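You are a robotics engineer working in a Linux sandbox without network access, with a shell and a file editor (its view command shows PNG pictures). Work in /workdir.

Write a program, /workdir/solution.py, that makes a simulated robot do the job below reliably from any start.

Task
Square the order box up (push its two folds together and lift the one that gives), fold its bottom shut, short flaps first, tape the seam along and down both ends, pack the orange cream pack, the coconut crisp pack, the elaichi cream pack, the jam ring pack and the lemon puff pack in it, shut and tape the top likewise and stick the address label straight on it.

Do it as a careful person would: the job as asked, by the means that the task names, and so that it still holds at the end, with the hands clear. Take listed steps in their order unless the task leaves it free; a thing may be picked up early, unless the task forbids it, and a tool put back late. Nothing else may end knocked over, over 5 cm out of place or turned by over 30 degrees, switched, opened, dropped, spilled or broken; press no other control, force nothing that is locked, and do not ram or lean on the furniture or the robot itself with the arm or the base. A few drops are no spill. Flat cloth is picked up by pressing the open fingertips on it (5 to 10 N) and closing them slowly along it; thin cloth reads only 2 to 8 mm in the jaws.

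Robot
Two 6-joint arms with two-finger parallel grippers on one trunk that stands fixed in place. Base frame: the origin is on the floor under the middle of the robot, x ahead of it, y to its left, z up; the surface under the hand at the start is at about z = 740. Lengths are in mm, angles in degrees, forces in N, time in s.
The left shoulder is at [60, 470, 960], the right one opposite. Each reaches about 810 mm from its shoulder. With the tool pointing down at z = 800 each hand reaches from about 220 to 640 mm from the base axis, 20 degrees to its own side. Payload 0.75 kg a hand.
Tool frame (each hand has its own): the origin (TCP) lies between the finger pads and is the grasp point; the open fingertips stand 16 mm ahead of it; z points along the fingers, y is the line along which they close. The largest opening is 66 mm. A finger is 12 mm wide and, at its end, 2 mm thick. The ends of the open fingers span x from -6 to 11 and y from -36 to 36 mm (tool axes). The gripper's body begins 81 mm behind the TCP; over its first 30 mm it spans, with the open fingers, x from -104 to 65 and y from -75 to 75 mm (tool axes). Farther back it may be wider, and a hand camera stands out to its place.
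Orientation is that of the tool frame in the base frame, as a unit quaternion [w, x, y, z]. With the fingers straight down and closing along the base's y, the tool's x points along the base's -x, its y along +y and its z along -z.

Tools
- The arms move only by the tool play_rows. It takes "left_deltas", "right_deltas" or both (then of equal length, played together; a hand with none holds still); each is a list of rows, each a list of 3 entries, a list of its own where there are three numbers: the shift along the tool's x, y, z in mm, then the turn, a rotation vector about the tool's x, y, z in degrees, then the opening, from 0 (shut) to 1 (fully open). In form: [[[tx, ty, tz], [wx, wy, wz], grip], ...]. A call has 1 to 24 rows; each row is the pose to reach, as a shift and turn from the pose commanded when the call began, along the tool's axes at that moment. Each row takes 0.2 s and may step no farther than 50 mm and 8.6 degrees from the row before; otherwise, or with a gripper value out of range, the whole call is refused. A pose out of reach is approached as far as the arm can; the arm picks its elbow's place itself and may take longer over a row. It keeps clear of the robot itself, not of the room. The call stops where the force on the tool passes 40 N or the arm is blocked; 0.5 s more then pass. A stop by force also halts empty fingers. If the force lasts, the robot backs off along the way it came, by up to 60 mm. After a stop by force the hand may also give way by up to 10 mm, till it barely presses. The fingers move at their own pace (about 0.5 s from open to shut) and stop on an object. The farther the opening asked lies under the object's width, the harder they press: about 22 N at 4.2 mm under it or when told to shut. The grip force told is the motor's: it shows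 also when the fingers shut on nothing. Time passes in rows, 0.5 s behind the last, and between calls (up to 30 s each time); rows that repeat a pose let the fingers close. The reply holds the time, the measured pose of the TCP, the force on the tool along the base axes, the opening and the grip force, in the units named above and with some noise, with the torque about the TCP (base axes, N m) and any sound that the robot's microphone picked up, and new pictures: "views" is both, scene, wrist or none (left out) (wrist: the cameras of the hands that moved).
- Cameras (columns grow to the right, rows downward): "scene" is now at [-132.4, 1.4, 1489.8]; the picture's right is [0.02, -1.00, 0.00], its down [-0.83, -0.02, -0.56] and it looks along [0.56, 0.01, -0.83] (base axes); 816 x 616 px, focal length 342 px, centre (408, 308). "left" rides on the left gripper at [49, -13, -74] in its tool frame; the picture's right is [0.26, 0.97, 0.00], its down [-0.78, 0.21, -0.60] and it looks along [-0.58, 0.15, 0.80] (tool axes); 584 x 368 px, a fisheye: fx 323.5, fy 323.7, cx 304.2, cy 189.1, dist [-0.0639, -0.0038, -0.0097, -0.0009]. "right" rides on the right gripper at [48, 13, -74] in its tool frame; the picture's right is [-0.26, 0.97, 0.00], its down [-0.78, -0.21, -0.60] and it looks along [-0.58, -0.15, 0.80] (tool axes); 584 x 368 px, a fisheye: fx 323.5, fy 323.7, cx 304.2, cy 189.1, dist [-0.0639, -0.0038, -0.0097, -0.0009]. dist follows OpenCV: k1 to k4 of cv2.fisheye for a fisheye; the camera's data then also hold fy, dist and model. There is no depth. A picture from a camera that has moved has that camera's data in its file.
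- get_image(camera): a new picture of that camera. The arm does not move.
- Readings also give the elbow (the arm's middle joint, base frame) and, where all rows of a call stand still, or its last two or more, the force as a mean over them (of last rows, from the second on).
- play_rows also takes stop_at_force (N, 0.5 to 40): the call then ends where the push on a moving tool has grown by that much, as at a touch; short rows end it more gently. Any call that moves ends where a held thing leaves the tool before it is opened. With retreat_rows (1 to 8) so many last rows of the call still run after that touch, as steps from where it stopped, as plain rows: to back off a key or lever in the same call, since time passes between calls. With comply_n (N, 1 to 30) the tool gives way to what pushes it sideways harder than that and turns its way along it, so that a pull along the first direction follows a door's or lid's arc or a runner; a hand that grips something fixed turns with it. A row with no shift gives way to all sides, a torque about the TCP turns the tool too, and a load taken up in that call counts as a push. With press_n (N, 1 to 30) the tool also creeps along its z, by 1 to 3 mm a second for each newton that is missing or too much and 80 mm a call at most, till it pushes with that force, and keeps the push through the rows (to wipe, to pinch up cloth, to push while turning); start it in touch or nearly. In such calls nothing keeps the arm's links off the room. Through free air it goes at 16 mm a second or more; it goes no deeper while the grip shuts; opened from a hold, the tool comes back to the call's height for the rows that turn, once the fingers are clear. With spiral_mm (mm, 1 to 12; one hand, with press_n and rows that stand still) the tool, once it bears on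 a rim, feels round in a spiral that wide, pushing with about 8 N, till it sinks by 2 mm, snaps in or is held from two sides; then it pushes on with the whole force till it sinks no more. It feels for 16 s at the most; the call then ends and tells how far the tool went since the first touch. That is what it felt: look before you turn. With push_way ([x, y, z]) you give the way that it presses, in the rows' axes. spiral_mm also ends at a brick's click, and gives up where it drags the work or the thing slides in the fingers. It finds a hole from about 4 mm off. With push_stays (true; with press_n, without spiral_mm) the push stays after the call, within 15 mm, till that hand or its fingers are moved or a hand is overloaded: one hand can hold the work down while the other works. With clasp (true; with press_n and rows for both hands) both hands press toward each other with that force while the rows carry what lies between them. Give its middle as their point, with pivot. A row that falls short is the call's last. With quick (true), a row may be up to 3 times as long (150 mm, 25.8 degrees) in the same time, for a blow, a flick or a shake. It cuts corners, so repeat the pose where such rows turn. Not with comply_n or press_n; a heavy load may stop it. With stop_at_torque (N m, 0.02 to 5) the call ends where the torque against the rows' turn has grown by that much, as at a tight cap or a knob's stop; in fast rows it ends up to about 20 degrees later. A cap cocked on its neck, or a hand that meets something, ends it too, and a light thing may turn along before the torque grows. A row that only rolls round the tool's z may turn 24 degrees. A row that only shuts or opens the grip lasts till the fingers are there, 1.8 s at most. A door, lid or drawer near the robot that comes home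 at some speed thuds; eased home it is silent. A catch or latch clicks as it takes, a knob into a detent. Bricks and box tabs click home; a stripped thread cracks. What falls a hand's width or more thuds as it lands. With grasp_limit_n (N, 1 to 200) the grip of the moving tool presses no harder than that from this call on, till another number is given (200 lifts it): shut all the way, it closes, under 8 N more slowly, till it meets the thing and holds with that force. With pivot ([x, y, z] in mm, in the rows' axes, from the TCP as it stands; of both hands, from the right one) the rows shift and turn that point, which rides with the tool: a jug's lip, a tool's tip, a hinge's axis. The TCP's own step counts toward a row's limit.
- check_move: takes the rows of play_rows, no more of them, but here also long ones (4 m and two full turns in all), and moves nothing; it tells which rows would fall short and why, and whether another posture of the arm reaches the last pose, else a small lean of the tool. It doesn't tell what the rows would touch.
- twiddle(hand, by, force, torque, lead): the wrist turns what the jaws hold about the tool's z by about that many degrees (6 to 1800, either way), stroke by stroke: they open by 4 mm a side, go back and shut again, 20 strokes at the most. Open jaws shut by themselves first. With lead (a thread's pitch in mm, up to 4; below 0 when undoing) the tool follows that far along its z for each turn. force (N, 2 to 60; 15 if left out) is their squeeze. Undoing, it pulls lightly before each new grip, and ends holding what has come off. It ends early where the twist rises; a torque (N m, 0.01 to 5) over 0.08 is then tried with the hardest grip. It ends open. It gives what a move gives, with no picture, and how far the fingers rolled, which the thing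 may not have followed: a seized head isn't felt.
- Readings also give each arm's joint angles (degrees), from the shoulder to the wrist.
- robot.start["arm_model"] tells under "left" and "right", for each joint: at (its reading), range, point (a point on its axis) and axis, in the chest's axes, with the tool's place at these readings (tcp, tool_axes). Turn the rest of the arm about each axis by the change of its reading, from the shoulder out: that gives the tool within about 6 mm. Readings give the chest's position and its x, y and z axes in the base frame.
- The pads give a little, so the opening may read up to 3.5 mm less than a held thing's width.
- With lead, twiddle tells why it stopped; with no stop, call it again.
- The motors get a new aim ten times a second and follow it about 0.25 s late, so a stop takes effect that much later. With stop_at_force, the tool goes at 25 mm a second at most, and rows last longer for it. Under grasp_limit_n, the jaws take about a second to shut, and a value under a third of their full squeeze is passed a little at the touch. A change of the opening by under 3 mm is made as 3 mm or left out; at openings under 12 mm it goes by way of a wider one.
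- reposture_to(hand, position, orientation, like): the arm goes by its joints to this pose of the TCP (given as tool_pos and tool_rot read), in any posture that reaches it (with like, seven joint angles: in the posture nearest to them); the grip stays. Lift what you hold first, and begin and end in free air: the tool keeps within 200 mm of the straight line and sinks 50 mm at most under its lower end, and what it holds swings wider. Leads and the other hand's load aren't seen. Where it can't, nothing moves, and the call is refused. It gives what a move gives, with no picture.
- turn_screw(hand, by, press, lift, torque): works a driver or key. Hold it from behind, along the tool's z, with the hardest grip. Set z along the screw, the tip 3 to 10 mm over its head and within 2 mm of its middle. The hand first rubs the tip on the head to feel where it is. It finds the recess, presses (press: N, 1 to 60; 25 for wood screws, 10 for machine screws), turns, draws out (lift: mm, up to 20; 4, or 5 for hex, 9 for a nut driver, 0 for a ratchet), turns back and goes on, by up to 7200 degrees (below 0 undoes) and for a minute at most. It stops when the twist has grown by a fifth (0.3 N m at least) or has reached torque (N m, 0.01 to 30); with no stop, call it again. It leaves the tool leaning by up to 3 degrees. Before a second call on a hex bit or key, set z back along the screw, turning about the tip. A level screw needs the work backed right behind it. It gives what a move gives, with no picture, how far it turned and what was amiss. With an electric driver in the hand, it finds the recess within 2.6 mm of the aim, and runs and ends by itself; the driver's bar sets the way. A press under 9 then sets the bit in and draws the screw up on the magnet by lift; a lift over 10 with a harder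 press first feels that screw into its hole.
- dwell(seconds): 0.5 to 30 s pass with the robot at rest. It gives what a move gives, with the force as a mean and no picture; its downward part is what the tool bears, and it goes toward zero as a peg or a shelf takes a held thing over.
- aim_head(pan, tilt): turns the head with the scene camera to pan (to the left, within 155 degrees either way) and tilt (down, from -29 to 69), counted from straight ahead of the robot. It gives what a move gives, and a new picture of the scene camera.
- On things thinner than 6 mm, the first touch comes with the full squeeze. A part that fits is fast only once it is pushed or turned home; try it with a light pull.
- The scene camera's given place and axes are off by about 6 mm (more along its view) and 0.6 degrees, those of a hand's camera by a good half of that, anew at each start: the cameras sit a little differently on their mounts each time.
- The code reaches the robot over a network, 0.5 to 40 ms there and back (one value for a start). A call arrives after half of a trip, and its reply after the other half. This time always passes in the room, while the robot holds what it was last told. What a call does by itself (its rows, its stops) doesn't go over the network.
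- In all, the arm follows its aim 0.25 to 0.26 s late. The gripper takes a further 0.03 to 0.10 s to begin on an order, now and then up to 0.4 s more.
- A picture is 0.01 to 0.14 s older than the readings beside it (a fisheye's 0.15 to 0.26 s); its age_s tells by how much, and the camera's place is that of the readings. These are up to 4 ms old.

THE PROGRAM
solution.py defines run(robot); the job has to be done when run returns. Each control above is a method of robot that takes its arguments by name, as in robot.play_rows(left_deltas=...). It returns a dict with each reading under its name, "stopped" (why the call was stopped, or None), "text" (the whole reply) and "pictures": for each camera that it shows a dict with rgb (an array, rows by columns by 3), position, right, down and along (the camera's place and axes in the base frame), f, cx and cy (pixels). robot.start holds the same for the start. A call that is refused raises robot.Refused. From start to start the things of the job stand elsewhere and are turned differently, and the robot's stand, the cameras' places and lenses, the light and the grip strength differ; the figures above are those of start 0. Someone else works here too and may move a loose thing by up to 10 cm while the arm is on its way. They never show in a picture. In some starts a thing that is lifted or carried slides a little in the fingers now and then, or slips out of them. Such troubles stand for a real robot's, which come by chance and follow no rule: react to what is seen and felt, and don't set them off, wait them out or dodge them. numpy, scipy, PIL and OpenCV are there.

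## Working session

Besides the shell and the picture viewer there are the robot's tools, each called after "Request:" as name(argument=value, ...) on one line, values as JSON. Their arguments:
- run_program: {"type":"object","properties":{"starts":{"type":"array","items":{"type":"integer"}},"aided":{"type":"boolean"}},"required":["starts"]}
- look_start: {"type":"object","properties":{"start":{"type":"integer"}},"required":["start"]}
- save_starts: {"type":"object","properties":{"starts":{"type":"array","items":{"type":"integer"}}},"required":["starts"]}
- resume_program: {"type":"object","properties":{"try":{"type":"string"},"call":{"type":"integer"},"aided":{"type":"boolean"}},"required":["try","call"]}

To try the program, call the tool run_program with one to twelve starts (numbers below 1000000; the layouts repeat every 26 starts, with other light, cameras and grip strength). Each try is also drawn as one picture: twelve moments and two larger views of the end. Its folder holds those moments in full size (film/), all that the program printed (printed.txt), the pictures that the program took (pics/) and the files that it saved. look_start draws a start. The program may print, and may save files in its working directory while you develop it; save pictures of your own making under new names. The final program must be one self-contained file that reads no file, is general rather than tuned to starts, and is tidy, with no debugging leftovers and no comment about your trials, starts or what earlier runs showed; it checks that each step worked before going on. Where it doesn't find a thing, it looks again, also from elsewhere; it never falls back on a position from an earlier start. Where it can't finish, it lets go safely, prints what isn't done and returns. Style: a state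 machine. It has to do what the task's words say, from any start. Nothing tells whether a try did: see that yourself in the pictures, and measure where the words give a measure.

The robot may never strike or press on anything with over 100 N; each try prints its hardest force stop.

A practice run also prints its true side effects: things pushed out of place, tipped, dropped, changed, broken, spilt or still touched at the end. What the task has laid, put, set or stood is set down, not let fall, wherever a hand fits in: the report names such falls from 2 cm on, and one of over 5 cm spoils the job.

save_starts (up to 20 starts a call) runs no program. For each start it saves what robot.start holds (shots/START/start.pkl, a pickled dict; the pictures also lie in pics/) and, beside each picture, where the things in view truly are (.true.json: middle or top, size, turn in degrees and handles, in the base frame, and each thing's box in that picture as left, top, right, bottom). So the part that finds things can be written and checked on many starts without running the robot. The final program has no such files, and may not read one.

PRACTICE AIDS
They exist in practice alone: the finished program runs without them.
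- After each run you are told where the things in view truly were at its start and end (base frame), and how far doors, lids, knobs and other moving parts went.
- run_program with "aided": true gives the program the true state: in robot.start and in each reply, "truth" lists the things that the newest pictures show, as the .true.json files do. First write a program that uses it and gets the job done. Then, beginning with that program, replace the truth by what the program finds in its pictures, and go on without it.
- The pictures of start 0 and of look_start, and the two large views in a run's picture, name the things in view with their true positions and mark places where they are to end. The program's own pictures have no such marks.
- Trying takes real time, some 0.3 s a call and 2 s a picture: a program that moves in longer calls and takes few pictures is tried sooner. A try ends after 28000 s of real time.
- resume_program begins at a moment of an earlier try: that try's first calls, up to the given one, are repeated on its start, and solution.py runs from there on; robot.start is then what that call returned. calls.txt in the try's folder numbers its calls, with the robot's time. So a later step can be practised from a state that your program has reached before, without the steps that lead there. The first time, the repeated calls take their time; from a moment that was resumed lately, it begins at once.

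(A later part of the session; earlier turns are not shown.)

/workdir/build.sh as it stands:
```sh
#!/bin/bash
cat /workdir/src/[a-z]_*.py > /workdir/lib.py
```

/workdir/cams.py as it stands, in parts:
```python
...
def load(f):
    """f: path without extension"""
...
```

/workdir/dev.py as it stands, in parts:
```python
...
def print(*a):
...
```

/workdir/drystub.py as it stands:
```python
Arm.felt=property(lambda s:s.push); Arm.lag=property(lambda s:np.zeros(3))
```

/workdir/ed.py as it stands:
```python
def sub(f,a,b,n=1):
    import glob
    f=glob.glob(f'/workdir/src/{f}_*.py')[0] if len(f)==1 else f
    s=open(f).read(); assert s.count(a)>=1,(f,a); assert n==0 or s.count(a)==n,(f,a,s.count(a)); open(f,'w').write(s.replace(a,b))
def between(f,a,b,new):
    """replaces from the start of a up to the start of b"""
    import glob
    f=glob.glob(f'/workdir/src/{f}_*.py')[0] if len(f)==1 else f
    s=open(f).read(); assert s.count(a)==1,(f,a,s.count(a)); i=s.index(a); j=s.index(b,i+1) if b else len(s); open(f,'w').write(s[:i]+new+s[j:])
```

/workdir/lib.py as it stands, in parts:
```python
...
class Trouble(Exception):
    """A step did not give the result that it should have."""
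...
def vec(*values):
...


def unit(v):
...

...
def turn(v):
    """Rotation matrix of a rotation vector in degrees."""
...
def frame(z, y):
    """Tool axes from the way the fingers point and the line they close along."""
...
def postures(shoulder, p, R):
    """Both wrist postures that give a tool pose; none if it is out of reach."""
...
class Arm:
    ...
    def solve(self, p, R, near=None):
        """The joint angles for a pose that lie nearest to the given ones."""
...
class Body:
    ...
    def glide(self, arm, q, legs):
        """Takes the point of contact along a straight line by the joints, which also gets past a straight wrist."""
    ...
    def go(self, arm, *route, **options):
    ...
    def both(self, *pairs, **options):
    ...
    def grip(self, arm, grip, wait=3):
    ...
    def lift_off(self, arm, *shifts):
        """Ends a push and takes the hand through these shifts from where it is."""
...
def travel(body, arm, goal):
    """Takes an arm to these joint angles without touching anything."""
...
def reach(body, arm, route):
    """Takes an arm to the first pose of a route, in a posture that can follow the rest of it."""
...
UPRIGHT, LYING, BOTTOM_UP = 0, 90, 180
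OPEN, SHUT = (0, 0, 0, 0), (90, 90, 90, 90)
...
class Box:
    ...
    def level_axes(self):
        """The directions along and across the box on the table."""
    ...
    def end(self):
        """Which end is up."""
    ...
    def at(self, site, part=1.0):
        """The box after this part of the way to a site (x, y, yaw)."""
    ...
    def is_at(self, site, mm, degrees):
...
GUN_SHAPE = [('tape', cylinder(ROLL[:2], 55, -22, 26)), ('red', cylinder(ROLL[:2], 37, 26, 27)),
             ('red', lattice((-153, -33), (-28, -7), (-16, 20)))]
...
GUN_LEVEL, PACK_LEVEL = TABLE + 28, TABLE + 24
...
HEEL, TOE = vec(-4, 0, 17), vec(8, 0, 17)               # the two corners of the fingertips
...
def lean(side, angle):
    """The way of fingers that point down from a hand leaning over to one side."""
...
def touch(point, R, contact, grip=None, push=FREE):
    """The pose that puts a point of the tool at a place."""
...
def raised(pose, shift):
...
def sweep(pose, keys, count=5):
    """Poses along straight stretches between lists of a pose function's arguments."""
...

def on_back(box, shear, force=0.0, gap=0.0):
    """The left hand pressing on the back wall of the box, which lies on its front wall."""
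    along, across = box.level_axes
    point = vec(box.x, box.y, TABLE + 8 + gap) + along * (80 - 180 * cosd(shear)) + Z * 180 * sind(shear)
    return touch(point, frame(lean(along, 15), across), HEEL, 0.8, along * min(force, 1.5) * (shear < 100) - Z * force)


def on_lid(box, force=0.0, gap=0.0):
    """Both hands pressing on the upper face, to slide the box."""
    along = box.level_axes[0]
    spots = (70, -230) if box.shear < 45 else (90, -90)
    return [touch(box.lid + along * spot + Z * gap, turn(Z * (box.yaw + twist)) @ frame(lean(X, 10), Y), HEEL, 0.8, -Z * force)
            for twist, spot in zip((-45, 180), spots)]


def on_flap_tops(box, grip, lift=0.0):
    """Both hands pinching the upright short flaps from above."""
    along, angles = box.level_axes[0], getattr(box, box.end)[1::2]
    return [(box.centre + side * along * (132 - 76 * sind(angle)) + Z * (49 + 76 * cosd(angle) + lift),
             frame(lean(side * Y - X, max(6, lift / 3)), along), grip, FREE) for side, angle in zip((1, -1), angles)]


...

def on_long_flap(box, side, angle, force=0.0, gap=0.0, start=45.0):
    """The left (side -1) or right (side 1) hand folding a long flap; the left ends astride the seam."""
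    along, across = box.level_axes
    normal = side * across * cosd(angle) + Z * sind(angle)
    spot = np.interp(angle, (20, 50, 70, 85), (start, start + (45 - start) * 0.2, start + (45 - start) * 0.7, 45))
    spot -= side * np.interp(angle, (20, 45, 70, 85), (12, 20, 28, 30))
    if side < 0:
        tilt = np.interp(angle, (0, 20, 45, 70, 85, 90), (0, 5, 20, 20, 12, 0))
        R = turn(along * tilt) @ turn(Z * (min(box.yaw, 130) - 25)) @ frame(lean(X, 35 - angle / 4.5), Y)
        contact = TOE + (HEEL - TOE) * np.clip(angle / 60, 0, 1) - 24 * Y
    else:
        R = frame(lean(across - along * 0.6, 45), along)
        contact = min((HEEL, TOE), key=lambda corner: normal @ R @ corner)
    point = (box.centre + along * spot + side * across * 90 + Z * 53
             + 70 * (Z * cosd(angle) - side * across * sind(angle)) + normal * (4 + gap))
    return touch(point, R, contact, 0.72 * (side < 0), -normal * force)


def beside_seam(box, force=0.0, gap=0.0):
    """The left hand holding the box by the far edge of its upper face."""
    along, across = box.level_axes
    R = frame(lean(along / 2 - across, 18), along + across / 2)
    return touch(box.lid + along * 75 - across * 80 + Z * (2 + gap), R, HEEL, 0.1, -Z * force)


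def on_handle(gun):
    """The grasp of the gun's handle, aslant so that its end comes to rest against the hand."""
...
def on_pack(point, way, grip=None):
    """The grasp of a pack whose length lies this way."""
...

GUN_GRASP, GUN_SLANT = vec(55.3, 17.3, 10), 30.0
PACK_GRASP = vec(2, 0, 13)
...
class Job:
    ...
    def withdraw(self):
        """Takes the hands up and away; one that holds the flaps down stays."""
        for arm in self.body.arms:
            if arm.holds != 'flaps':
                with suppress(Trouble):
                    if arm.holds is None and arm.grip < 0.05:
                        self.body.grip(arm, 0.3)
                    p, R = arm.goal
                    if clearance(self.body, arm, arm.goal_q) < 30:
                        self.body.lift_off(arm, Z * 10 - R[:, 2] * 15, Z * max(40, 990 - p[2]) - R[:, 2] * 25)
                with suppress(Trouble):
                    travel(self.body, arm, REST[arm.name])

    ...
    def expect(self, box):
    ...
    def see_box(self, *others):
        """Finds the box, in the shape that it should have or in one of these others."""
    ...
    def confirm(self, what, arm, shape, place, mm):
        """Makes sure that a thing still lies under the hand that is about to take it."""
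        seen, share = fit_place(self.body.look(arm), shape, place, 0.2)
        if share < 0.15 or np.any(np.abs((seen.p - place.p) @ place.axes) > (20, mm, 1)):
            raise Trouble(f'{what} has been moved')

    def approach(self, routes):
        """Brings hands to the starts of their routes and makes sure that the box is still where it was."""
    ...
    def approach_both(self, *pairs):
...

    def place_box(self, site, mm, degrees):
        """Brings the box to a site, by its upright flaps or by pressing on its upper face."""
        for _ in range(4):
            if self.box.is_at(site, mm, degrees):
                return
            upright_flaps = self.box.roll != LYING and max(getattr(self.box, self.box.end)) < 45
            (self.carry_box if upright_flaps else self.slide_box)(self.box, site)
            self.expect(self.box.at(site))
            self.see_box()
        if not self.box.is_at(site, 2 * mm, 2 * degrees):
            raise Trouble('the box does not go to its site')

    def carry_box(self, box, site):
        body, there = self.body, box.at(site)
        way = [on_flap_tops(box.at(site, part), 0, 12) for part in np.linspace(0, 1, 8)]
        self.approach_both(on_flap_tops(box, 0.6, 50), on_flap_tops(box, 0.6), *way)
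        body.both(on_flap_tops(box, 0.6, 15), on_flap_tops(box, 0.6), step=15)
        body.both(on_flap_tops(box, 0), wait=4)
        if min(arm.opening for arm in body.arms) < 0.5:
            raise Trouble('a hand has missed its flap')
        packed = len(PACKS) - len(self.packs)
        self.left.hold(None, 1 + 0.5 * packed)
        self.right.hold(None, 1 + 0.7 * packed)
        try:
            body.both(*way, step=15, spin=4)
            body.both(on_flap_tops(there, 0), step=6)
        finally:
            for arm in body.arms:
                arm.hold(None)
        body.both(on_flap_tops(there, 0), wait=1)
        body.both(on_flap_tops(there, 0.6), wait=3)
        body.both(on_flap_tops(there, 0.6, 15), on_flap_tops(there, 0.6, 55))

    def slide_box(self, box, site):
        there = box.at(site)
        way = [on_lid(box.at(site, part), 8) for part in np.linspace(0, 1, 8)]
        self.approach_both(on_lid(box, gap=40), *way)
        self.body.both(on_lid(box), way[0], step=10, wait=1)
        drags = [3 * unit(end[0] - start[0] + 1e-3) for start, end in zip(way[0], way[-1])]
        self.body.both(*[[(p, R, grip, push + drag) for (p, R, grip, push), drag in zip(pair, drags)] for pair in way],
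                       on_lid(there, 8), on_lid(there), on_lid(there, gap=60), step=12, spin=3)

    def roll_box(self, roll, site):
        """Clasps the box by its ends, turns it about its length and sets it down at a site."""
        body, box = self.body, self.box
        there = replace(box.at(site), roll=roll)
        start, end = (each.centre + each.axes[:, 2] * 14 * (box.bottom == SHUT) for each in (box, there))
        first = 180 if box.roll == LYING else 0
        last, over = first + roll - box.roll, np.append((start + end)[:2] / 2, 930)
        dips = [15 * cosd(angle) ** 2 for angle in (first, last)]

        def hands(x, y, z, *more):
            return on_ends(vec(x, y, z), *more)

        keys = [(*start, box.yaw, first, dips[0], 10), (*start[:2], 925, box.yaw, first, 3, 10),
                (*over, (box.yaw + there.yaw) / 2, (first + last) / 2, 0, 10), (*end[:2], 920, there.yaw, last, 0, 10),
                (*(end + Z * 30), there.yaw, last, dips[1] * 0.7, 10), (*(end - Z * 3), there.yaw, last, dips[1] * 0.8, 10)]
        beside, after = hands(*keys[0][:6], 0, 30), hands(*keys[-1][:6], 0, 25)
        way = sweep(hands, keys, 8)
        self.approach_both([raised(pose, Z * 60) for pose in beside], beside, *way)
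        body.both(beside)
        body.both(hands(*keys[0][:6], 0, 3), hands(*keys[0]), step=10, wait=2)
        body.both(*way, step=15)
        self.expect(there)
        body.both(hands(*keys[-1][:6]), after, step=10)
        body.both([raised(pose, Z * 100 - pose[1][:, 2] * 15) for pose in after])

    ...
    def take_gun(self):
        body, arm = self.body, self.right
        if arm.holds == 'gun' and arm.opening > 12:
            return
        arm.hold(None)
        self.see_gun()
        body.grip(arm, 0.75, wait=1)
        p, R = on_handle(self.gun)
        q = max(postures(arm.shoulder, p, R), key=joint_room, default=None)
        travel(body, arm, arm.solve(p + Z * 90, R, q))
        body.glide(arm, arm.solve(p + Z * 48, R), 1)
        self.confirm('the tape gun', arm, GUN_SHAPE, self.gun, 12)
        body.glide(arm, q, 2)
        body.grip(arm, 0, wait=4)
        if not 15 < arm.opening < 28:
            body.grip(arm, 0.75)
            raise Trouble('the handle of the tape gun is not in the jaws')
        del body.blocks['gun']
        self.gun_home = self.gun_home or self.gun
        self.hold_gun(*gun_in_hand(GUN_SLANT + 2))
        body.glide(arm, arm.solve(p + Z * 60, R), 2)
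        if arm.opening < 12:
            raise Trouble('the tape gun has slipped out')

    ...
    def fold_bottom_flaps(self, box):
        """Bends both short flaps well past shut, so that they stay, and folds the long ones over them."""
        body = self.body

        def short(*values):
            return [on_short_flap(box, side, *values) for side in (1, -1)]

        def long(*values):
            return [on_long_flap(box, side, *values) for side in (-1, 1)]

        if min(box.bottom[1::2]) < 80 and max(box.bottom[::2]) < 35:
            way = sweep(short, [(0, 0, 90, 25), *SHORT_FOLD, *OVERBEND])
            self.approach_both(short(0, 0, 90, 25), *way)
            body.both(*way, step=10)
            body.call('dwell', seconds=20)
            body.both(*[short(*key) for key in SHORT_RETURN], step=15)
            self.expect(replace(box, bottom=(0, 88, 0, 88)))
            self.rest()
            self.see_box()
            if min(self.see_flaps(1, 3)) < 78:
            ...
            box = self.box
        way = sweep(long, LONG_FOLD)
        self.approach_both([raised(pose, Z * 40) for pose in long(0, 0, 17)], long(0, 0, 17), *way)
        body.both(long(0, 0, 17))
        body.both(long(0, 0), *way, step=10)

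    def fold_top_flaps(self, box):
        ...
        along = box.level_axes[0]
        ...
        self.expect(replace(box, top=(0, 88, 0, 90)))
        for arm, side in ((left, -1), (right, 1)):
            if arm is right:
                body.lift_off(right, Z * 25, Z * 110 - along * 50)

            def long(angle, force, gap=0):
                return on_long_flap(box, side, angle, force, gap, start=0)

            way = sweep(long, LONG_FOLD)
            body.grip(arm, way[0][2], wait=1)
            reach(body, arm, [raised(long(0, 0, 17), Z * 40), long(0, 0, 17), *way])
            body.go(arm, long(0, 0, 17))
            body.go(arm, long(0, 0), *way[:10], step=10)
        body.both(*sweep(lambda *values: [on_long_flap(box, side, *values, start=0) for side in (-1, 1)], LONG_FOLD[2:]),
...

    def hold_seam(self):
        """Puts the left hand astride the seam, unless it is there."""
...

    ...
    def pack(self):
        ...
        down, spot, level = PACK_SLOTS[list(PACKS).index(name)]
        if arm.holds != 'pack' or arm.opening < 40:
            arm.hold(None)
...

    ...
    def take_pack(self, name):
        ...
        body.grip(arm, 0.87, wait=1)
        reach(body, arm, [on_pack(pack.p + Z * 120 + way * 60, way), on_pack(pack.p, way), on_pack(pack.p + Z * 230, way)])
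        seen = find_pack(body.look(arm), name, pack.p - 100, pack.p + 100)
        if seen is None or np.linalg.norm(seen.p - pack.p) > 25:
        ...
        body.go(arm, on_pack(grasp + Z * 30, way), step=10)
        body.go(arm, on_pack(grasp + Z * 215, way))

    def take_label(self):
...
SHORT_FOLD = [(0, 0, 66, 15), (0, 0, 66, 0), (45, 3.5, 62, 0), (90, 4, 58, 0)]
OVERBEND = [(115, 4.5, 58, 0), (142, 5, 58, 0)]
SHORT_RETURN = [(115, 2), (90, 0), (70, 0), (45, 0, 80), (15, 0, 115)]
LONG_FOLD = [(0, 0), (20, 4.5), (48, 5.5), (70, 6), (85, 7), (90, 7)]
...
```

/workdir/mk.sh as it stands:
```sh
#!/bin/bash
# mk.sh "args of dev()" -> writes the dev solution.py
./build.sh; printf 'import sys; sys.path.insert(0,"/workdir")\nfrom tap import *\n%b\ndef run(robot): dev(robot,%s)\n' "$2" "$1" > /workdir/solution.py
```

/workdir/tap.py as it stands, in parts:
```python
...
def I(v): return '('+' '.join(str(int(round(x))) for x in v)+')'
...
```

```bash
cd /workdir && python - <<'E'
from ed import *
# withdraw
sub('h',"""                    if arm.holds is None and arm.grip < 0.05:
                        self.body.grip(arm, 0.3)
""","""                    if arm.holds is None:
                        self.body.grip(arm, min(1, max(arm.grip, (arm.opening + 14) / 66)))
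""")
# gun grasp
between('h',"        p, R = on_handle(self.gun)\n","        body.grip(arm, 0, wait=4)\n        if not 15","""        p, R = on_handle(self.gun)
        q = max(postures(arm.shoulder, p, R), key=joint_room, default=None)
        travel(body, arm, arm.solve(p + Z * 90, R, q))
        body.glide(arm, arm.solve(p + Z * 48, R), 1)
        seen = self.confirm('the tape gun', arm, GUN_SHAPE, self.gun, 12)
        p = p + R[:, 1] * ((seen.p - self.gun.p) @ R[:, 1])
        body.glide(arm, arm.solve(p + Z * 20, R), 1)
        for rise in (0, 3, 6):                          # the fingertips may land on the gun's base plate
            body.glide(arm, arm.solve(p + Z * rise, R), 1)
            if arm.force[2] < 8:
                break
""")
sub('h',"""            raise Trouble(f'{what} has been moved')
""","""            raise Trouble(f'{what} has been moved')
        return seen
""")
sub('g',"vec(55.3, 17.3, 10), 30.0","vec(56, 17.3, 8), 30.0")
# top flaps
between('h',"        for arm, side in ((left, -1), (right, 1)):\n            if arm is right:","    def hold_seam(self):","""        for arm, side in ((left, -1), (right, 1)):
            if arm is right:
                body.lift_off(right, Z * 25, Z * 110 - along * 50)
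            long = partial(on_long_flap, box, side)
            way = sweep(long, LONG_FOLD)
            body.grip(arm, way[0][2], wait=1)
            reach(body, arm, [raised(long(0, 0, 17), Z * 40), long(0, 0, 17), *way])
            body.go(arm, long(0, 0, 17))
            body.go(arm, long(0, 0), *way[:5], step=10)
        body.both(*sweep(partial(on_long_flaps, box), LONG_FOLD[1:]), step=10)

""")
sub('h',"""        def long(*values):
            return [on_long_flap(box, side, *values) for side in (-1, 1)]

""","")
sub('h',"""        way = sweep(long, LONG_FOLD)
        self.approach_both([raised(pose, Z * 40) for pose in long(0, 0, 17)], long(0, 0, 17), *way)
        body.both(long(0, 0, 17))
        body.both(long(0, 0), *way, step=10)
""","""        beside, way = on_long_flaps(box, 0, 0, 17), sweep(partial(on_long_flaps, box), LONG_FOLD)
        self.approach_both([raised(pose, Z * 40) for pose in beside], beside, *way)
        body.both(beside)
        body.both(on_long_flaps(box, 0), *way, step=10)
""")
sub('g',"force=0.0, gap=0.0, start=45.0):","force=0.0, gap=0.0):")
sub('g',"""    spot = np.interp(angle, (20, 50, 70, 85), (start, start + (45 - start) * 0.2, start + (45 - start) * 0.7, 45))
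    spot -= side * np.interp(angle, (20, 45, 70, 85), (12, 20, 28, 30))
""","""    spot = 45 - side * np.interp(angle, (20, 45, 70, 85), (12, 20, 28, 30))
""")
sub('g',"""def beside_seam(""","""def on_long_flaps(box, *values):
    return [on_long_flap(box, side, *values) for side in (-1, 1)]


def beside_seam(""")
sub('h',"(142, 5, 58, 0)]","(145, 5, 58, 0)]")
# corners
between('g',"def on_lid(","def on_flap_tops(",'''def on_flat(box, force=0.0, lift=0.0):
    """Both hands pressing on the flat box, to slide it."""
    along = box.level_axes[0]
    return [touch(box.lid + along * spot + Z * lift, turn(Z * (box.yaw + twist)) @ frame(lean(X, 10), Y), HEEL, 0.8, -Z * force)
            for twist, spot in ((-45, 70), (180, -230))]


def on_corners(box, force=0.0, gap=0.0, lift=0.0):
    """Both hands astride opposite upright edges of the shut box, to slide it."""
    along, across = box.level_axes
    corner, out = along * 134 - across * 94, unit(along - across)
    return [touch(box.lid + side * (corner + out * gap) + Z * lift, frame(lean(side * out, 5), np.cross(side * out, Z)),
                  vec(13, 0, -8), 0.8, -side * out * force) for side in (1, -1)]


''')
between('h',"    def place_box(","    def carry_box(",'''    def place_box(self, site, mm, degrees):
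        """Brings the box to a site in the way that suits its shape."""
        for _ in range(4):
            box = self.box
            if box.is_at(site, mm, degrees):
                return
            move = self.drag_box if box.roll == LYING else self.slide_box if getattr(box, box.end) == SHUT else self.carry_box
            move(box, site)
            self.expect(box.at(site))
            self.see_box()
        if not self.box.is_at(site, 2 * mm, 2 * degrees):
            raise Trouble('the box does not go to its site')

''')
between('h',"    def slide_box(","    def roll_box(",'''    def drag_box(self, box, site):
        there = box.at(site)
        way = [on_flat(box.at(site, part), 8) for part in np.linspace(0, 1, 8)]
        self.approach_both(on_flat(box, 0, 40), *way)
        self.body.both(on_flat(box), way[0], step=10, wait=1)
        drags = [3 * unit(end[0] - start[0] + 1e-3) for start, end in zip(way[0], way[-1])]
        self.body.both(*[[(p, R, grip, push + drag) for (p, R, grip, push), drag in zip(pair, drags)] for pair in way],
                       on_flat(there, 8), on_flat(there), on_flat(there, 0, 60), step=12, spin=3)

    def slide_box(self, box, site):
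        there = box.at(site)
        way = [on_corners(box.at(site, part), 6) for part in np.linspace(0, 1, 8)]
        self.approach_both(on_corners(box, 0, 16, 65), on_corners(box, 0, 16), *way)
        self.body.both(on_corners(box, 0, 16), on_corners(box), way[0], step=10, wait=1)
        self.body.both(*way, step=12, spin=3)
        self.body.both(on_corners(there), on_corners(there, 0, 12), on_corners(there, 0, 12, 70), step=12)

''')
sub('h',"arm.opening < 40","arm.opening < 42",2)
E
./build.sh; sed -n 60,100p dry2.py; Q=1 python dry2.py 2 | tail -50 | cut -c1-200
```

```text
moved=[None]
class E:
    def __init__(s,v): s.view=v
    def search(s,box,*a):
        job=tap.JOB[0]; K=stack()
        if 'survey' in K:
            t=thing('order box'); return replace(box,x=cen(t)[0],y=cen(t)[1],yaw=t['yaw']%180)
        key=(box.roll,box.shear,box.bottom,box.top,round(box.x),round(box.y))
        if 'approach' not in K and box is job.box and key!=moved[0]:
            box=replace(box,x=box.x+rnd.uniform(-1,1)*8*NOISE,y=box.y+rnd.uniform(-1,1)*8*NOISE,yaw=box.yaw+rnd.uniform(-1,1)*3*NOISE)
            moved[0]=(box.roll,box.shear,box.bottom,box.top,round(box.x),round(box.y))
        return box
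    def rate(s,b): j=tap.JOB[0].box; return -abs(b.roll-j.roll)-abs(b.shear-j.shear)
    def clarity(s,b): return .2
    def settle(s,b): return b
    def fit_flaps(s,b,*a): return b
    def fit_shear(s,b,a): return b
lib.EdgeMap=E
lib.white_balance=lambda v:np.ones(3); lib.calibrate=lambda *a:None
lib.find_label=lambda v:Place(cen(thing('address label'))*(1,1,0)+Z*LABEL_LEVEL,wrap(thing('address label')['yaw'],90))
g=dict(centre=[rnd.uniform(409,474),rnd.uniform(-343,-203),769],yaw=rnd.uniform(-25,25))
T.setdefault('order box',dict(centre=[476,193,742],yaw=-80))
lib.find_gun=lambda v:tap.JOB[0].gun or Place(cen(g)*(1,1,0)+Z*GUN_LEVEL,g['yaw'])
lib.find_pack=lambda v,name,*a:Place(cen(thing(name))*(1,1,0)+Z*PACK_LEVEL,thing(name)['yaw'])
lib.fit_place=lambda v,sh,p,*a:(p,.9); lib.taped=lambda v,s,a:np.ones(len(s),bool)
class Sil:
    def __init__(s,*a): pass
    def fit(s,pose,steps): return np.zeros(len(steps)),.9
lib.Silhouette=Sil
if os.path.exists('/workdir/drystub.py'): exec(open('/workdir/drystub.py').read())
os.makedirs(f'/workdir/tmp/dry{S}',exist_ok=True); os.chdir(f'/workdir/tmp/dry{S}')
f=Fake(); job=dev(f,troubles=int(os.environ.get('TR',0)))
out=open('out.txt').read().splitlines()
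print('\n'.join(l[:200] for l in out if not l.startswith('    ') or os.environ.get('V') or 'File' in l) if not os.environ.get('Q') else '\n'.join(l[:200] for l in out if '!!' in l or 'END' in l or 'Error' in l or 'OUT OF' in l))
lim=dict(hands=15,table=0,stand=15,pitch=6,room=4,torque=-100,torqueL=-100,feeder=8,leaflet=15)
for k,v in f.low.items():
    if v[0]<lim[k[0]]: print('LOW',k,v)
  !! at stand_upright:1777/place_box:1360/slide_box:1402/both:387/move:363/plan:270/solve:233
  !! 367 the left arm cannot reach [ 481.  103. 1002.]
END 367 t=697 real=4
LOW ('pitch', 'park_gun') (5, 'park_gun:1545/take_gun:1441/glide:344', ['(257 520 1106)', '(376 -333 808)'])
LOW ('hands', 'tape_seam') (9, 'tape_seam:1743/lay_tape:1719/roll_tape:1511', ['(384 16 932)', '(195 113 1030)'])
LOW ('pitch', 'tape_seam') (5, 'tape_seam:1740/glide:344', ['(384 16 932)', '(370 -176 1182)'])
LOW ('torque', 'tape_seam') (-104, 'tape_seam:1743/lay_tape:1719/roll_tape:1511', ['(384 16 932)', '(146 126 1045)'])
```

```bash
cd /workdir && python - <<'E'
from ed import *
sub('g',"frame(lean(side * out, 5), np.cross(side * out, Z)),","frame(lean(side * Y - X / 2, 8), np.cross(side * out, Z)),")
sub('h',"on_corners(box, 0, 16, 65)","on_corners(box, 0, 16, 55)")
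sub('h',"on_corners(there, 0, 12, 70)","on_corners(there, 0, 12, 55)")
E
./build.sh; for s in 2 3 5; do Q=1 python dry2.py $s 1 | tail -50 | cut -c1-200; done
```

```text
The box is packed, taped and labelled.
  !! 821 The box is packed, taped and labelled.
END 821 t=1558 real=9
LOW ('pitch', 'park_gun') (5, 'park_gun:1545/take_gun:1441/glide:344', ['(257 520 1106)', '(376 -333 808)'])
LOW ('pitch', 'stand_bottom_up') (3, 'stand_bottom_up:1612/roll_box:1421/approach_both:1349/approach:1341', ['(418 128 907)', '(555 -462 995)'])
LOW ('hands', 'tape_seam') (9, 'tape_seam:1743/lay_tape:1719/roll_tape:1511', ['(378 24 933)', '(189 119 1030)'])
LOW ('pitch', 'tape_seam') (1, 'tape_seam:1740/glide:344', ['(384 23 844)', '(404 -150 1104)'])
LOW ('torque', 'tape_seam') (-105, 'tape_seam:1743/lay_tape:1719/roll_tape:1511', ['(378 24 933)', '(140 132 1052)'])
LOW ('pitch', 'check_tape') (3, 'check_tape:1753/put_gun:1485', ['(254 519 1101)', '(575 -194 1212)'])
LOW ('feeder', 'take_label') (-20, 'take_label:1854', ['(254 519 1101)', '(641 -185 848)'])
LOW ('pitch', 'return_gun') (1, 'return_gun:1891/put_gun:1491/glide:344', ['(254 519 1101)', '(384 -331 830)'])
  !! at pack:1793/take_pack:1820/reach:664/posture_for:658
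  !! 534 the left arm has no posture for [637. 441. 897.]
END 534 t=965 real=6
LOW ('pitch', 'park_gun') (5, 'park_gun:1545/take_gun:1456/glide:344', ['(257 520 1106)', '(368 -339 829)'])
LOW ('pitch', 'stand_bottom_up') (2, 'stand_bottom_up:1612/roll_box:1421/approach_both:1349/approach:1341', ['(564 390 1000)', '(254 -518 1101)'])
LOW ('hands', 'tape_seam') (13, 'tape_seam:1741/lay_tape:1719/roll_tape:1511', ['(411 9 949)', '(282 34 1131)'])
LOW ('torque', 'tape_seam') (-108, 'tape_seam:1743/lay_tape:1719/roll_tape:1511', ['(411 9 949)', '(181 139 1045)'])
LOW ('pitch', 'check_tape') (5, 'check_tape:1753/put_gun:1485', ['(254 519 1101)', '(590 -231 1292)'])
The box is packed, taped and labelled.
  !! 820 The box is packed, taped and labelled.
END 820 t=1556 real=9
LOW ('feeder', 'park_gun') (2, 'park_gun:1545/take_gun:1456/glide:344', ['(257 520 1106)', '(409 -245 803)'])
LOW ('pitch', 'stand_bottom_up') (4, 'stand_bottom_up:1612/roll_box:1421/approach_both:1349/approach:1341', ['(417 136 903)', '(570 -459 1007)'])
LOW ('hands', 'tape_seam') (10, 'tape_seam:1741/lay_tape:1719/roll_tape:1511', ['(394 20 938)', '(266 44 1131)'])
LOW ('pitch', 'tape_seam') (5, 'tape_seam:1740/glide:344', ['(391 11 843)', '(403 -161 1105)'])
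LOW ('torque', 'tape_seam') (-110, 'tape_seam:1743/lay_tape:1719/roll_tape:1511', ['(394 20 938)', '(165 147 1053)'])
LOW ('pitch', 'check_tape') (5, 'check_tape:1753/put_gun:1485', ['(254 519 1101)', '(589 -198 1225)'])
LOW ('torque', 'check_tape') (-101, 'check_tape:1751/rest:1269', ['(254 519 1101)', '(171 120 1120)'])
LOW ('feeder', 'take_label') (-21, 'take_label:1854', ['(254 519 1101)', '(578 -188 844)'])
LOW ('feeder', 'return_gun') (-2, 'return_gun:1891/put_gun:1486/glide:344', ['(254 519 1101)', '(412 -242 787)'])
```

```bash
cd /workdir && python - <<'E'
import glob,json,numpy as np
from tap import *
for S in range(20):
    T={}
    for f in glob.glob(f'/workdir/shots/{S}/**/*.true.json',recursive=True):
        j=json.load(open(f)); j=j if isinstance(j,list) else j.get('things',j); T.update({t['name']:t for t in j})
    c=lambda t:t.get('centre') or t.get('middle') or t.get('top')
    P=sorted([(c(t)[0],c(t)[1],t['yaw'],n[0]) for n,t in T.items() if n.endswith('pack')])
    print(S,' '.join(f'{n}({x:.0f},{y:.0f},{w:.0f})' for x,y,w,n in P),'|',*[f"{k[:5]}{I(c(T[k])[:2])}{T[k]['yaw']:.0f}" for k in T if k in('address label','order box') or 'gun' in k])
E
```

```text
0 o(373,400,-94) c(437,400,-97) e(500,389,-93) j(565,389,-96) l(628,378,-94) | order(471 92)-98 addre(687 -190)-90
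1 o(313,355,-84) c(376,367,-87) e(440,367,-83) j(503,379,-86) l(568,379,-84) | order(421 104)-84 addre(637 -190)-90
2 o(367,371,-84) c(431,382,-87) e(495,381,-83) j(558,393,-86) l(622,392,-84) | order(467 104)-82 addre(700 -188)-91
3 o(378,402,-94) c(442,402,-97) e(505,390,-93) j(569,391,-96) l(633,379,-94) | order(458 117)-89 addre(698 -193)-91
4 o(364,377,-88) c(428,385,-91) e(492,381,-87) j(556,388,-90) l(620,384,-88) | order(454 129)-93 addre(687 -190)-90
5 o(312,358,-85) c(375,368,-88) e(439,366,-84) j(503,376,-87) l(567,375,-85) | order(420 103)-90 addre(637 -190)-90
6 o(325,427,-84) c(388,439,-87) e(452,438,-83) j(515,450,-86) l(580,450,-84) | order(422 193)-88 addre(637 -140)-90
7 o(321,413,-86) c(385,422,-89) e(449,420,-85) j(512,429,-88) l(577,426,-86) | order(406 130)-100 addre(660 -140)-95
8 o(377,357,-81) c(440,371,-84) e(504,374,-80) j(567,388,-83) l(631,391,-81) | order(454 101)-86 addre(680 -188)-90
9 o(348,369,-89) c(412,376,-92) e(476,370,-88) j(540,376,-91) l(604,370,-89) | addre(698 -192)-89 red t(469 -269)-9
10 o(357,372,-88) c(421,379,-91) e(485,374,-87) j(549,380,-90) l(613,375,-88) | order(467 78)-91 addre(687 -190)-90
11 o(309,359,-85) c(372,369,-88) e(437,367,-84) j(500,377,-87) l(564,375,-85) | order(409 113)-100 addre(637 -190)-90
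12 o(358,393,-87) c(422,400,-90) e(486,396,-86) j(550,404,-89) l(614,400,-87) | order(468 142)-97 addre(687 -190)-90
13 o(363,413,-91) c(427,417,-94) e(491,409,-90) j(555,413,-93) l(619,405,-91) | order(470 173)-92 addre(692 -138)-92
14 o(378,391,-92) c(442,394,-95) e(506,385,-91) j(570,388,-94) l(633,379,-92) | order(472 136)-92 addre(687 -190)-90
15 o(325,362,-89) c(389,368,-92) e(453,362,-88) j(517,368,-91) l(581,362,-89) | order(418 120)-90 addre(637 -190)-90
16 o(371,405,-88) c(434,413,-91) e(498,408,-87) j(562,416,-90) l(626,412,-88) | order(468 170)-90 addre(687 -140)-90 red t(470 -203)-5
17 o(351,402,-90) c(415,408,-93) e(479,401,-89) j(543,406,-92) l(607,399,-90) | order(476 76)-89 addre(684 -192)-87
18 o(316,447,-95) c(380,446,-98) e(443,433,-94) j(507,432,-97) l(570,419,-95) | order(407 154)-85 addre(672 -140)-90
19 o(304,422,-86) c(367,432,-89) e(431,430,-85) j(495,439,-88) l(559,437,-86) | addre(674 -142)-89 red t(428 -232)24
```

```bash
cd /workdir && python - <<'E'
from ed import *
sub('h',"""        reach(body, arm, [on_pack(pack.p + Z * 120 + way * 60, way), on_pack(pack.p, way), on_pack(pack.p + Z * 230, way)])
""","""        high = vec(min(pack.p[0], 520), pack.p[1], PACK_LEVEL + 228)
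        reach(body, arm, [on_pack(pack.p + Z * 120 + way * 60, way), on_pack(pack.p, way), on_pack(high, way)])
""")
sub('h',"""        body.go(arm, on_pack(grasp + Z * 215, way))
""","""        body.go(arm, on_pack(grasp + Z * 70, way), on_pack(high, way))
""")
E
./build.sh; for s in 3 14 18; do Q=1 python dry2.py $s 1 | grep -v LOW | cut -c1-200; done; ./mk.sh "troubles=3"; cat solution.py
```

```text
The box is packed, taped and labelled.
  !! 820 The box is packed, taped and labelled.
END 820 t=1555 real=8
The box is packed, taped and labelled.
  !! 821 The box is packed, taped and labelled.
END 821 t=1559 real=8
The box is packed, taped and labelled.
  !! 822 The box is packed, taped and labelled.
END 822 t=1560 real=8
import sys; sys.path.insert(0,"/workdir")
from tap import *

def run(robot): dev(robot,troubles=3)
```

Request:
run_program(starts=[0,2,3,7,19], aided=true)

```text
start 0: the program ran to its end; ended at 560 s after 366 calls; force stops 0; side effects: order box back bottom is still touched; order box front bottom is still touched; order gun is still touched; picture: runs/082_start0/film.png
truly, at the start (base frame, mm): order box middle [471.0, 92.0, 742.0], turned -98.0 degrees; orange cream pack middle [373.0, 400.0, 766.0], turned -94.0 degrees; order box inside top [425.0, 98.0, 833.0], turned -98.0 degrees; coconut crisp pack middle [437.0, 400.0, 766.0], turned -97.0 degrees; elaichi cream pack middle [500.0, 389.0, 766.0], turned -93.0 degrees; jam ring pack middle [565.0, 389.0, 766.0], turned -96.0 degrees; lemon puff pack middle [628.0, 378.0, 766.0], turned -94.0 degrees; address label middle [687.0, -190.0, 815.0], turned -90.0 degrees; order box back bottom flap middle [350.0, -74.0, 752.0], turned to 0.0 degrees (shut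 90.0, open 0.0); order box back wall middle [448.0, -87.0, 752.0], turned to 178.0 degrees (shut 90.0, open 0.0); order box front bottom flap middle [373.0, 105.0, 742.0], turned to 0.0 degrees (shut 90.0, open 0.0); order box left bottom flap middle [383.0, 144.0, 749.0], turned to 0.0 degrees (shut 90.0, open 0.0); order box left wall middle [477.0, 131.0, 749.0], turned to 2.0 degrees (shut 90.0, open 0.0); order box back top flap middle [546.0, -100.0, 752.0], turned to 0.0 degrees (shut 90.0, open 0.0); order tray middle [501.0, 392.0, 746.0], turned -95.0 degrees; order box front top flap middle [569.0, 79.0, 742.0], turned to 0.0 degrees (shut 90.0, open 0.0)
truly, at the end (base frame, mm): order box middle [350.0, -174.0, 884.0], turned -34.0 degrees; orange cream pack middle [373.0, 400.0, 766.0], turned -94.0 degrees; order box inside top [402.0, -98.0, 931.0], turned -34.0 degrees; coconut crisp pack middle [437.0, 400.0, 766.0], turned -97.0 degrees; elaichi cream pack middle [500.0, 389.0, 766.0], turned -93.0 degrees; jam ring pack middle [565.0, 389.0, 766.0], turned -96.0 degrees; lemon puff pack middle [628.0, 378.0, 766.0], turned -94.0 degrees; address label middle [687.0, -190.0, 815.0], turned -90.0 degrees; order box left bottom flap middle [329.0, -47.0, 933.0], turned to 89.6 degrees (shut 90.0, open 0.0); red tape gun middle [584.0, -472.0, 825.0], turned 24.0 degrees; order box left wall middle [290.0, -22.0, 884.0], turned to 91.9 degrees (shut 90.0, open 0.0); order box back bottom flap middle [423.0, -57.0, 941.0], turned to 84.6 degrees (shut 90.0, open 0.0); order box front bottom flap middle [376.0, -137.0, 940.0], turned to 86.0 degrees (shut 90.0, open 0.0); order box back wall middle [449.0, -19.0, 884.0], turned to 88.1 degrees (shut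 90.0, open 0.0); order box left top flap middle [290.0, -22.0, 789.0], turned to -0.0 degrees (shut 90.0, open 0.0); order box back top flap middle [449.0, -19.0, 785.0], turned to -0.6 degrees (shut 90.0, open 0.0)
truly, parts that move: order box back bottom flap turns from 90 (shut) to 0 (open) degrees: 0 at the start, 0 to 90.3 on the way, 84.6 at the end; order box back wall turns from 90 (shut) to 0 (open) degrees: 178 at the start, 45 to 178 on the way, 88.1 at the end; order box front bottom flap turns from 90 (shut) to 0 (open) degrees: 0 at the start, 0 to 90.3 on the way, 86 at the end; order box left bottom flap turns from 90 (shut) to 0 (open) degrees: 0 at the start, -4.7 to 145.1 on the way, 89.6 at the end; order box left wall turns from 90 (shut) to 0 (open) degrees: 2 at the start, 2 to 135 on the way, 91.9 at the end; order box back top flap turns from 90 (shut) to 0 (open) degrees: 0 at the start, -1 to 1.7 on the way, -0.6 at the end; order box front top flap turns from 90 (shut) to 0 (open) degrees: 0 at the start, -1.2 to 2 on the way, 1.8 at the end; order box left top flap turns from 90 (shut) to 0 (open) degrees: 0 at the start, 0 to 0 on the way, -0 at the end
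tape_seam: the right arm cannot reach [ 662. -259. 1149.]
tape_seam: the right arm cannot reach [ 663. -258. 1149.]
tape_seam: the right arm cannot reach [ 662. -261. 1149.]

start 2: the program ran to its end; ended at 504 s after 318 calls; force stops 0; side effects: order box back bottom is still touched; order box front bottom is still touched; picture: runs/082_start2/film.png
truly, at the start (base frame, mm): order box middle [467.0, 104.0, 742.0], turned -82.0 degrees; orange cream pack middle [367.0, 371.0, 766.0], turned -84.0 degrees; order box inside top [420.0, 97.0, 833.0], turned -82.0 degrees; coconut crisp pack middle [431.0, 382.0, 766.0], turned -87.0 degrees; elaichi cream pack middle [495.0, 381.0, 766.0], turned -83.0 degrees; jam ring pack middle [558.0, 393.0, 766.0], turned -86.0 degrees; lemon puff pack middle [622.0, 392.0, 766.0], turned -84.0 degrees; address label middle [700.0, -188.0, 815.0], turned -91.0 degrees; order box back bottom flap middle [394.0, -88.0, 752.0], turned to 0.0 degrees (shut 90.0, open 0.0); order box front bottom flap middle [369.0, 90.0, 742.0], turned to 0.0 degrees (shut 90.0, open 0.0); order box left bottom flap middle [367.0, 130.0, 749.0], turned to 0.0 degrees (shut 90.0, open 0.0); order box back wall middle [492.0, -74.0, 752.0], turned to 178.0 degrees (shut 90.0, open 0.0); order box left wall middle [461.0, 143.0, 749.0], turned to 2.0 degrees (shut 90.0, open 0.0); order tray middle [495.0, 384.0, 746.0], turned -85.0 degrees; order box back top flap middle [590.0, -60.0, 752.0], turned to 0.0 degrees (shut 90.0, open 0.0); order box front top flap middle [564.0, 118.0, 742.0], turned to 0.0 degrees (shut 90.0, open 0.0)
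truly, at the end (base frame, mm): order box middle [349.0, -177.0, 884.0], turned -34.0 degrees; orange cream pack middle [367.0, 371.0, 766.0], turned -84.0 degrees; order box inside top [400.0, -101.0, 931.0], turned -34.0 degrees; coconut crisp pack middle [431.0, 382.0, 766.0], turned -87.0 degrees; elaichi cream pack middle [495.0, 381.0, 766.0], turned -83.0 degrees; jam ring pack middle [558.0, 393.0, 766.0], turned -86.0 degrees; lemon puff pack middle [622.0, 392.0, 766.0], turned -84.0 degrees; address label middle [700.0, -188.0, 815.0], turned -91.0 degrees; order box left bottom flap middle [327.0, -50.0, 933.0], turned to 89.6 degrees (shut 90.0, open 0.0); order box left wall middle [288.0, -26.0, 884.0], turned to 91.9 degrees (shut 90.0, open 0.0); order box back bottom flap middle [421.0, -59.0, 941.0], turned to 85.2 degrees (shut 90.0, open 0.0); order box front bottom flap middle [374.0, -139.0, 940.0], turned to 86.0 degrees (shut 90.0, open 0.0); order box back wall middle [446.0, -22.0, 884.0], turned to 88.1 degrees (shut 90.0, open 0.0); order box right bottom flap middle [468.0, -149.0, 933.0], turned to 89.7 degrees (shut 90.0, open 0.0); order box left top flap middle [288.0, -26.0, 789.0], turned to -0.0 degrees (shut 90.0, open 0.0); order box back top flap middle [447.0, -21.0, 785.0], turned to -0.7 degrees (shut 90.0, open 0.0)
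truly, parts that move: order box back bottom flap turns from 90 (shut) to 0 (open) degrees: 0 at the start, 0 to 90.3 on the way, 85.2 at the end; order box front bottom flap turns from 90 (shut) to 0 (open) degrees: 0 at the start, 0 to 90.3 on the way, 86 at the end; order box left bottom flap turns from 90 (shut) to 0 (open) degrees: 0 at the start, -3.7 to 144.9 on the way, 89.6 at the end; order box back wall turns from 90 (shut) to 0 (open) degrees: 178 at the start, 46 to 178 on the way, 88.1 at the end; order box left wall turns from 90 (shut) to 0 (open) degrees: 2 at the start, 2 to 134 on the way, 91.9 at the end; order box back top flap turns from 90 (shut) to 0 (open) degrees: 0 at the start, -0.7 to 1.6 on the way, -0.7 at the end; order box front top flap turns from 90 (shut) to 0 (open) degrees: 0 at the start, -0.4 to 2.1 on the way, 2.1 at the end; order box left top flap turns from 90 (shut) to 0 (open) degrees: 0 at the start, 0 to 0 on the way, -0 at the end
tape_seam: the right arm was stopped on its way
tape_seam: the tape gun is not to be seen
tape_seam: the tape gun is not to be seen

start 3: the program ran to its end; ended at 1413 s after 943 calls; force stops 0; side effects: none; picture: runs/082_start3/film.png
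truly, at the start (base frame, mm): order box middle [458.0, 117.0, 742.0], turned -89.0 degrees; orange cream pack middle [378.0, 402.0, 766.0], turned -94.0 degrees; order box inside top [411.0, 117.0, 833.0], turned -89.0 degrees; coconut crisp pack middle [442.0, 402.0, 766.0], turned -97.0 degrees; elaichi cream pack middle [505.0, 390.0, 766.0], turned -93.0 degrees; jam ring pack middle [569.0, 391.0, 766.0], turned -96.0 degrees; lemon puff pack middle [633.0, 379.0, 766.0], turned -94.0 degrees; address label middle [698.0, -193.0, 815.0], turned -91.0 degrees; order box back bottom flap middle [362.0, -64.0, 752.0], turned to 0.0 degrees (shut 90.0, open 0.0); order box front bottom flap middle [359.0, 116.0, 742.0], turned to 0.0 degrees (shut 90.0, open 0.0); order box left bottom flap middle [362.0, 156.0, 749.0], turned to 0.0 degrees (shut 90.0, open 0.0); order box back wall middle [460.0, -63.0, 752.0], turned to 178.0 degrees (shut 90.0, open 0.0); order box left wall middle [457.0, 157.0, 749.0], turned to 2.0 degrees (shut 90.0, open 0.0); order box back top flap middle [559.0, -61.0, 752.0], turned to 0.0 degrees (shut 90.0, open 0.0); order box front top flap middle [557.0, 119.0, 742.0], turned to 0.0 degrees (shut 90.0, open 0.0); order tray middle [505.0, 393.0, 746.0], turned -95.0 degrees
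truly, at the end (base frame, mm): order box middle [509.0, 45.0, 795.0], turned -88.0 degrees; lemon puff pack middle [422.0, 58.0, 809.0], turned 2.0 degrees; address label middle [465.0, 45.0, 850.0], turned 1.0 degrees
truly, parts that move: order box back bottom flap turns from 90 (shut) to 0 (open) degrees: 0 at the start, -0.1 to 90.3 on the way, 90 at the end; order box front bottom flap turns from 90 (shut) to 0 (open) degrees: 0 at the start, 0 to 90.3 on the way, 90 at the end; order box left bottom flap turns from 90 (shut) to 0 (open) degrees: 0 at the start, -4.9 to 144.8 on the way, 89.8 at the end; order box back wall turns from 90 (shut) to 0 (open) degrees: 178 at the start, 45.6 to 178 on the way, 88.3 at the end; order box left wall turns from 90 (shut) to 0 (open) degrees: 2 at the start, 2 to 134.4 on the way, 91.7 at the end; order box back top flap turns from 90 (shut) to 0 (open) degrees: 0 at the start, -0.8 to 90.3 on the way, 89.8 at the end; order box front top flap turns from 90 (shut) to 0 (open) degrees: 0 at the start, -0.7 to 90.3 on the way, 90.1 at the end; order box left top flap turns from 90 (shut) to 0 (open) degrees: 0 at the start, -6 to 145.2 on the way, 89.9 at the end
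pack: the elaichi cream pack has been moved
tape_seam: the tape has not caught on the flaps
The box is packed, taped and labelled.

start 7: the program ran to its end; ended at 1464 s after 988 calls; force stops 0; side effects: none; picture: runs/082_start7/film.png
truly, at the start (base frame, mm): order box middle [406.0, 130.0, 742.0], turned -100.0 degrees; orange cream pack middle [321.0, 413.0, 766.0], turned -86.0 degrees; order box inside top [360.0, 138.0, 833.0], turned -100.0 degrees; coconut crisp pack middle [385.0, 422.0, 766.0], turned -89.0 degrees; elaichi cream pack middle [449.0, 420.0, 766.0], turned -85.0 degrees; jam ring pack middle [512.0, 429.0, 766.0], turned -88.0 degrees; lemon puff pack middle [577.0, 426.0, 766.0], turned -86.0 degrees; address label middle [660.0, -140.0, 815.0], turned -95.0 degrees; order box back bottom flap middle [279.0, -31.0, 752.0], turned to 0.0 degrees (shut 90.0, open 0.0); order box back wall middle [376.0, -48.0, 752.0], turned to 178.0 degrees (shut 90.0, open 0.0); order box front bottom flap middle [309.0, 146.0, 742.0], turned to 0.0 degrees (shut 90.0, open 0.0); order box left bottom flap middle [319.0, 185.0, 749.0], turned to 0.0 degrees (shut 90.0, open 0.0); order tray middle [449.0, 423.0, 746.0], turned -87.0 degrees; order box left wall middle [413.0, 169.0, 749.0], turned to 2.0 degrees (shut 90.0, open 0.0); order box back top flap middle [474.0, -64.0, 752.0], turned to 0.0 degrees (shut 90.0, open 0.0); order box front top flap middle [504.0, 113.0, 742.0], turned to 0.0 degrees (shut 90.0, open 0.0)
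truly, at the end (base frame, mm): order box middle [504.0, 76.0, 795.0], turned -87.0 degrees; lemon puff pack middle [415.0, 86.0, 809.0], turned 5.0 degrees; address label middle [461.0, 78.0, 850.0], turned 3.0 degrees; order tray middle [449.0, 423.0, 746.0], turned -87.0 degrees
truly, parts that move: order box back bottom flap turns from 90 (shut) to 0 (open) degrees: 0 at the start, -1.1 to 90.3 on the way, 90 at the end; order box back wall turns from 90 (shut) to 0 (open) degrees: 178 at the start, 45.3 to 178 on the way, 88.5 at the end; order box front bottom flap turns from 90 (shut) to 0 (open) degrees: 0 at the start, -1.5 to 90.3 on the way, 90 at the end; order box left bottom flap turns from 90 (shut) to 0 (open) degrees: 0 at the start, -5 to 145.1 on the way, 89.8 at the end; order box left wall turns from 90 (shut) to 0 (open) degrees: 2 at the start, 2 to 134.7 on the way, 91.5 at the end; order box back top flap turns from 90 (shut) to 0 (open) degrees: 0 at the start, -3.7 to 90.3 on the way, 89.7 at the end; order box front top flap turns from 90 (shut) to 0 (open) degrees: 0 at the start, -1 to 90.3 on the way, 90.1 at the end; order box left top flap turns from 90 (shut) to 0 (open) degrees: 0 at the start, -5.5 to 145.1 on the way, 89.9 at the end
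Tape is missing: onto seam, along seam, down last end
The box is packed, taped and labelled.

start 19: the program ran to its end; ended at 625 s after 391 calls; force stops 4, the hardest at 40 N; side effects: none; picture: runs/082_start19/film.png
truly, at the start (base frame, mm): orange cream pack middle [304.0, 422.0, 766.0], turned -86.0 degrees; order box inside top [365.0, 172.0, 833.0], turned -97.0 degrees; coconut crisp pack middle [367.0, 432.0, 766.0], turned -89.0 degrees; elaichi cream pack middle [431.0, 430.0, 766.0], turned -85.0 degrees; jam ring pack middle [495.0, 439.0, 766.0], turned -88.0 degrees; lemon puff pack middle [559.0, 437.0, 766.0], turned -86.0 degrees; address label middle [674.0, -142.0, 815.0], turned -89.0 degrees; order box back bottom flap middle [290.0, 0.0, 752.0], turned to 0.0 degrees (shut 90.0, open 0.0); order box back wall middle [388.0, -13.0, 752.0], turned to 178.0 degrees (shut 90.0, open 0.0); order box front bottom flap middle [313.0, 178.0, 742.0], turned to 0.0 degrees (shut 90.0, open 0.0); order box left bottom flap middle [322.0, 218.0, 749.0], turned to 0.0 degrees (shut 90.0, open 0.0); order box back top flap middle [486.0, -25.0, 752.0], turned to 0.0 degrees (shut 90.0, open 0.0); order box left wall middle [417.0, 206.0, 749.0], turned to 2.0 degrees (shut 90.0, open 0.0); order box front top flap middle [510.0, 153.0, 742.0], turned to 0.0 degrees (shut 90.0, open 0.0); order box left top flap middle [511.0, 193.0, 749.0], turned to 0.0 degrees (shut 90.0, open 0.0); red tape gun middle [428.0, -232.0, 769.0], turned 24.0 degrees
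truly, at the end (base frame, mm): order box middle [343.0, -180.0, 884.0], turned -36.0 degrees; orange cream pack middle [304.0, 422.0, 766.0], turned -86.0 degrees; order box inside top [397.0, -106.0, 931.0], turned -36.0 degrees; coconut crisp pack middle [367.0, 432.0, 766.0], turned -89.0 degrees; elaichi cream pack middle [431.0, 430.0, 766.0], turned -85.0 degrees; jam ring pack middle [495.0, 439.0, 766.0], turned -88.0 degrees; lemon puff pack middle [559.0, 437.0, 766.0], turned -86.0 degrees; address label middle [674.0, -142.0, 815.0], turned -89.0 degrees; red tape gun middle [595.0, -471.0, 769.0], turned 29.0 degrees; order box right top flap middle [501.0, -182.0, 789.0], turned to 0.0 degrees (shut 90.0, open 0.0); order box front top flap middle [344.0, -179.0, 785.0], turned to 1.3 degrees (shut 90.0, open 0.0); label feeder middle [700.0, -142.0, 777.0], turned -89.0 degrees; order tray middle [431.0, 433.0, 746.0], turned -87.0 degrees; order box front bottom flap middle [370.0, -143.0, 937.0], turned to 90.0 degrees (shut 90.0, open 0.0)
truly, parts that move: order box back bottom flap turns from 90 (shut) to 0 (open) degrees: 0 at the start, -0.1 to 90.3 on the way, 90.2 at the end; order box back wall turns from 90 (shut) to 0 (open) degrees: 178 at the start, 45 to 178 on the way, 88.1 at the end; order box front bottom flap turns from 90 (shut) to 0 (open) degrees: 0 at the start, 0 to 90.3 on the way, 90 at the end; order box left bottom flap turns from 90 (shut) to 0 (open) degrees: 0 at the start, -4.3 to 145.3 on the way, 89.9 at the end; order box back top flap turns from 90 (shut) to 0 (open) degrees: 0 at the start, -2.4 to 1.7 on the way, -0.3 at the end; order box left wall turns from 90 (shut) to 0 (open) degrees: 2 at the start,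 2 to 135 on the way, 91.9 at the end; order box front top flap turns from 90 (shut) to 0 (open) degrees: 0 at the start, -0.7 to 1.3 on the way, 1.3 at the end; order box left top flap turns from 90 (shut) to 0 (open) degrees: 0 at the start, 0 to 0 on the way, -0 at the end
check_tape: the right arm was stopped on its way
check_tape: the right arm was stopped on its way
check_tape: the right arm was stopped on its way
```

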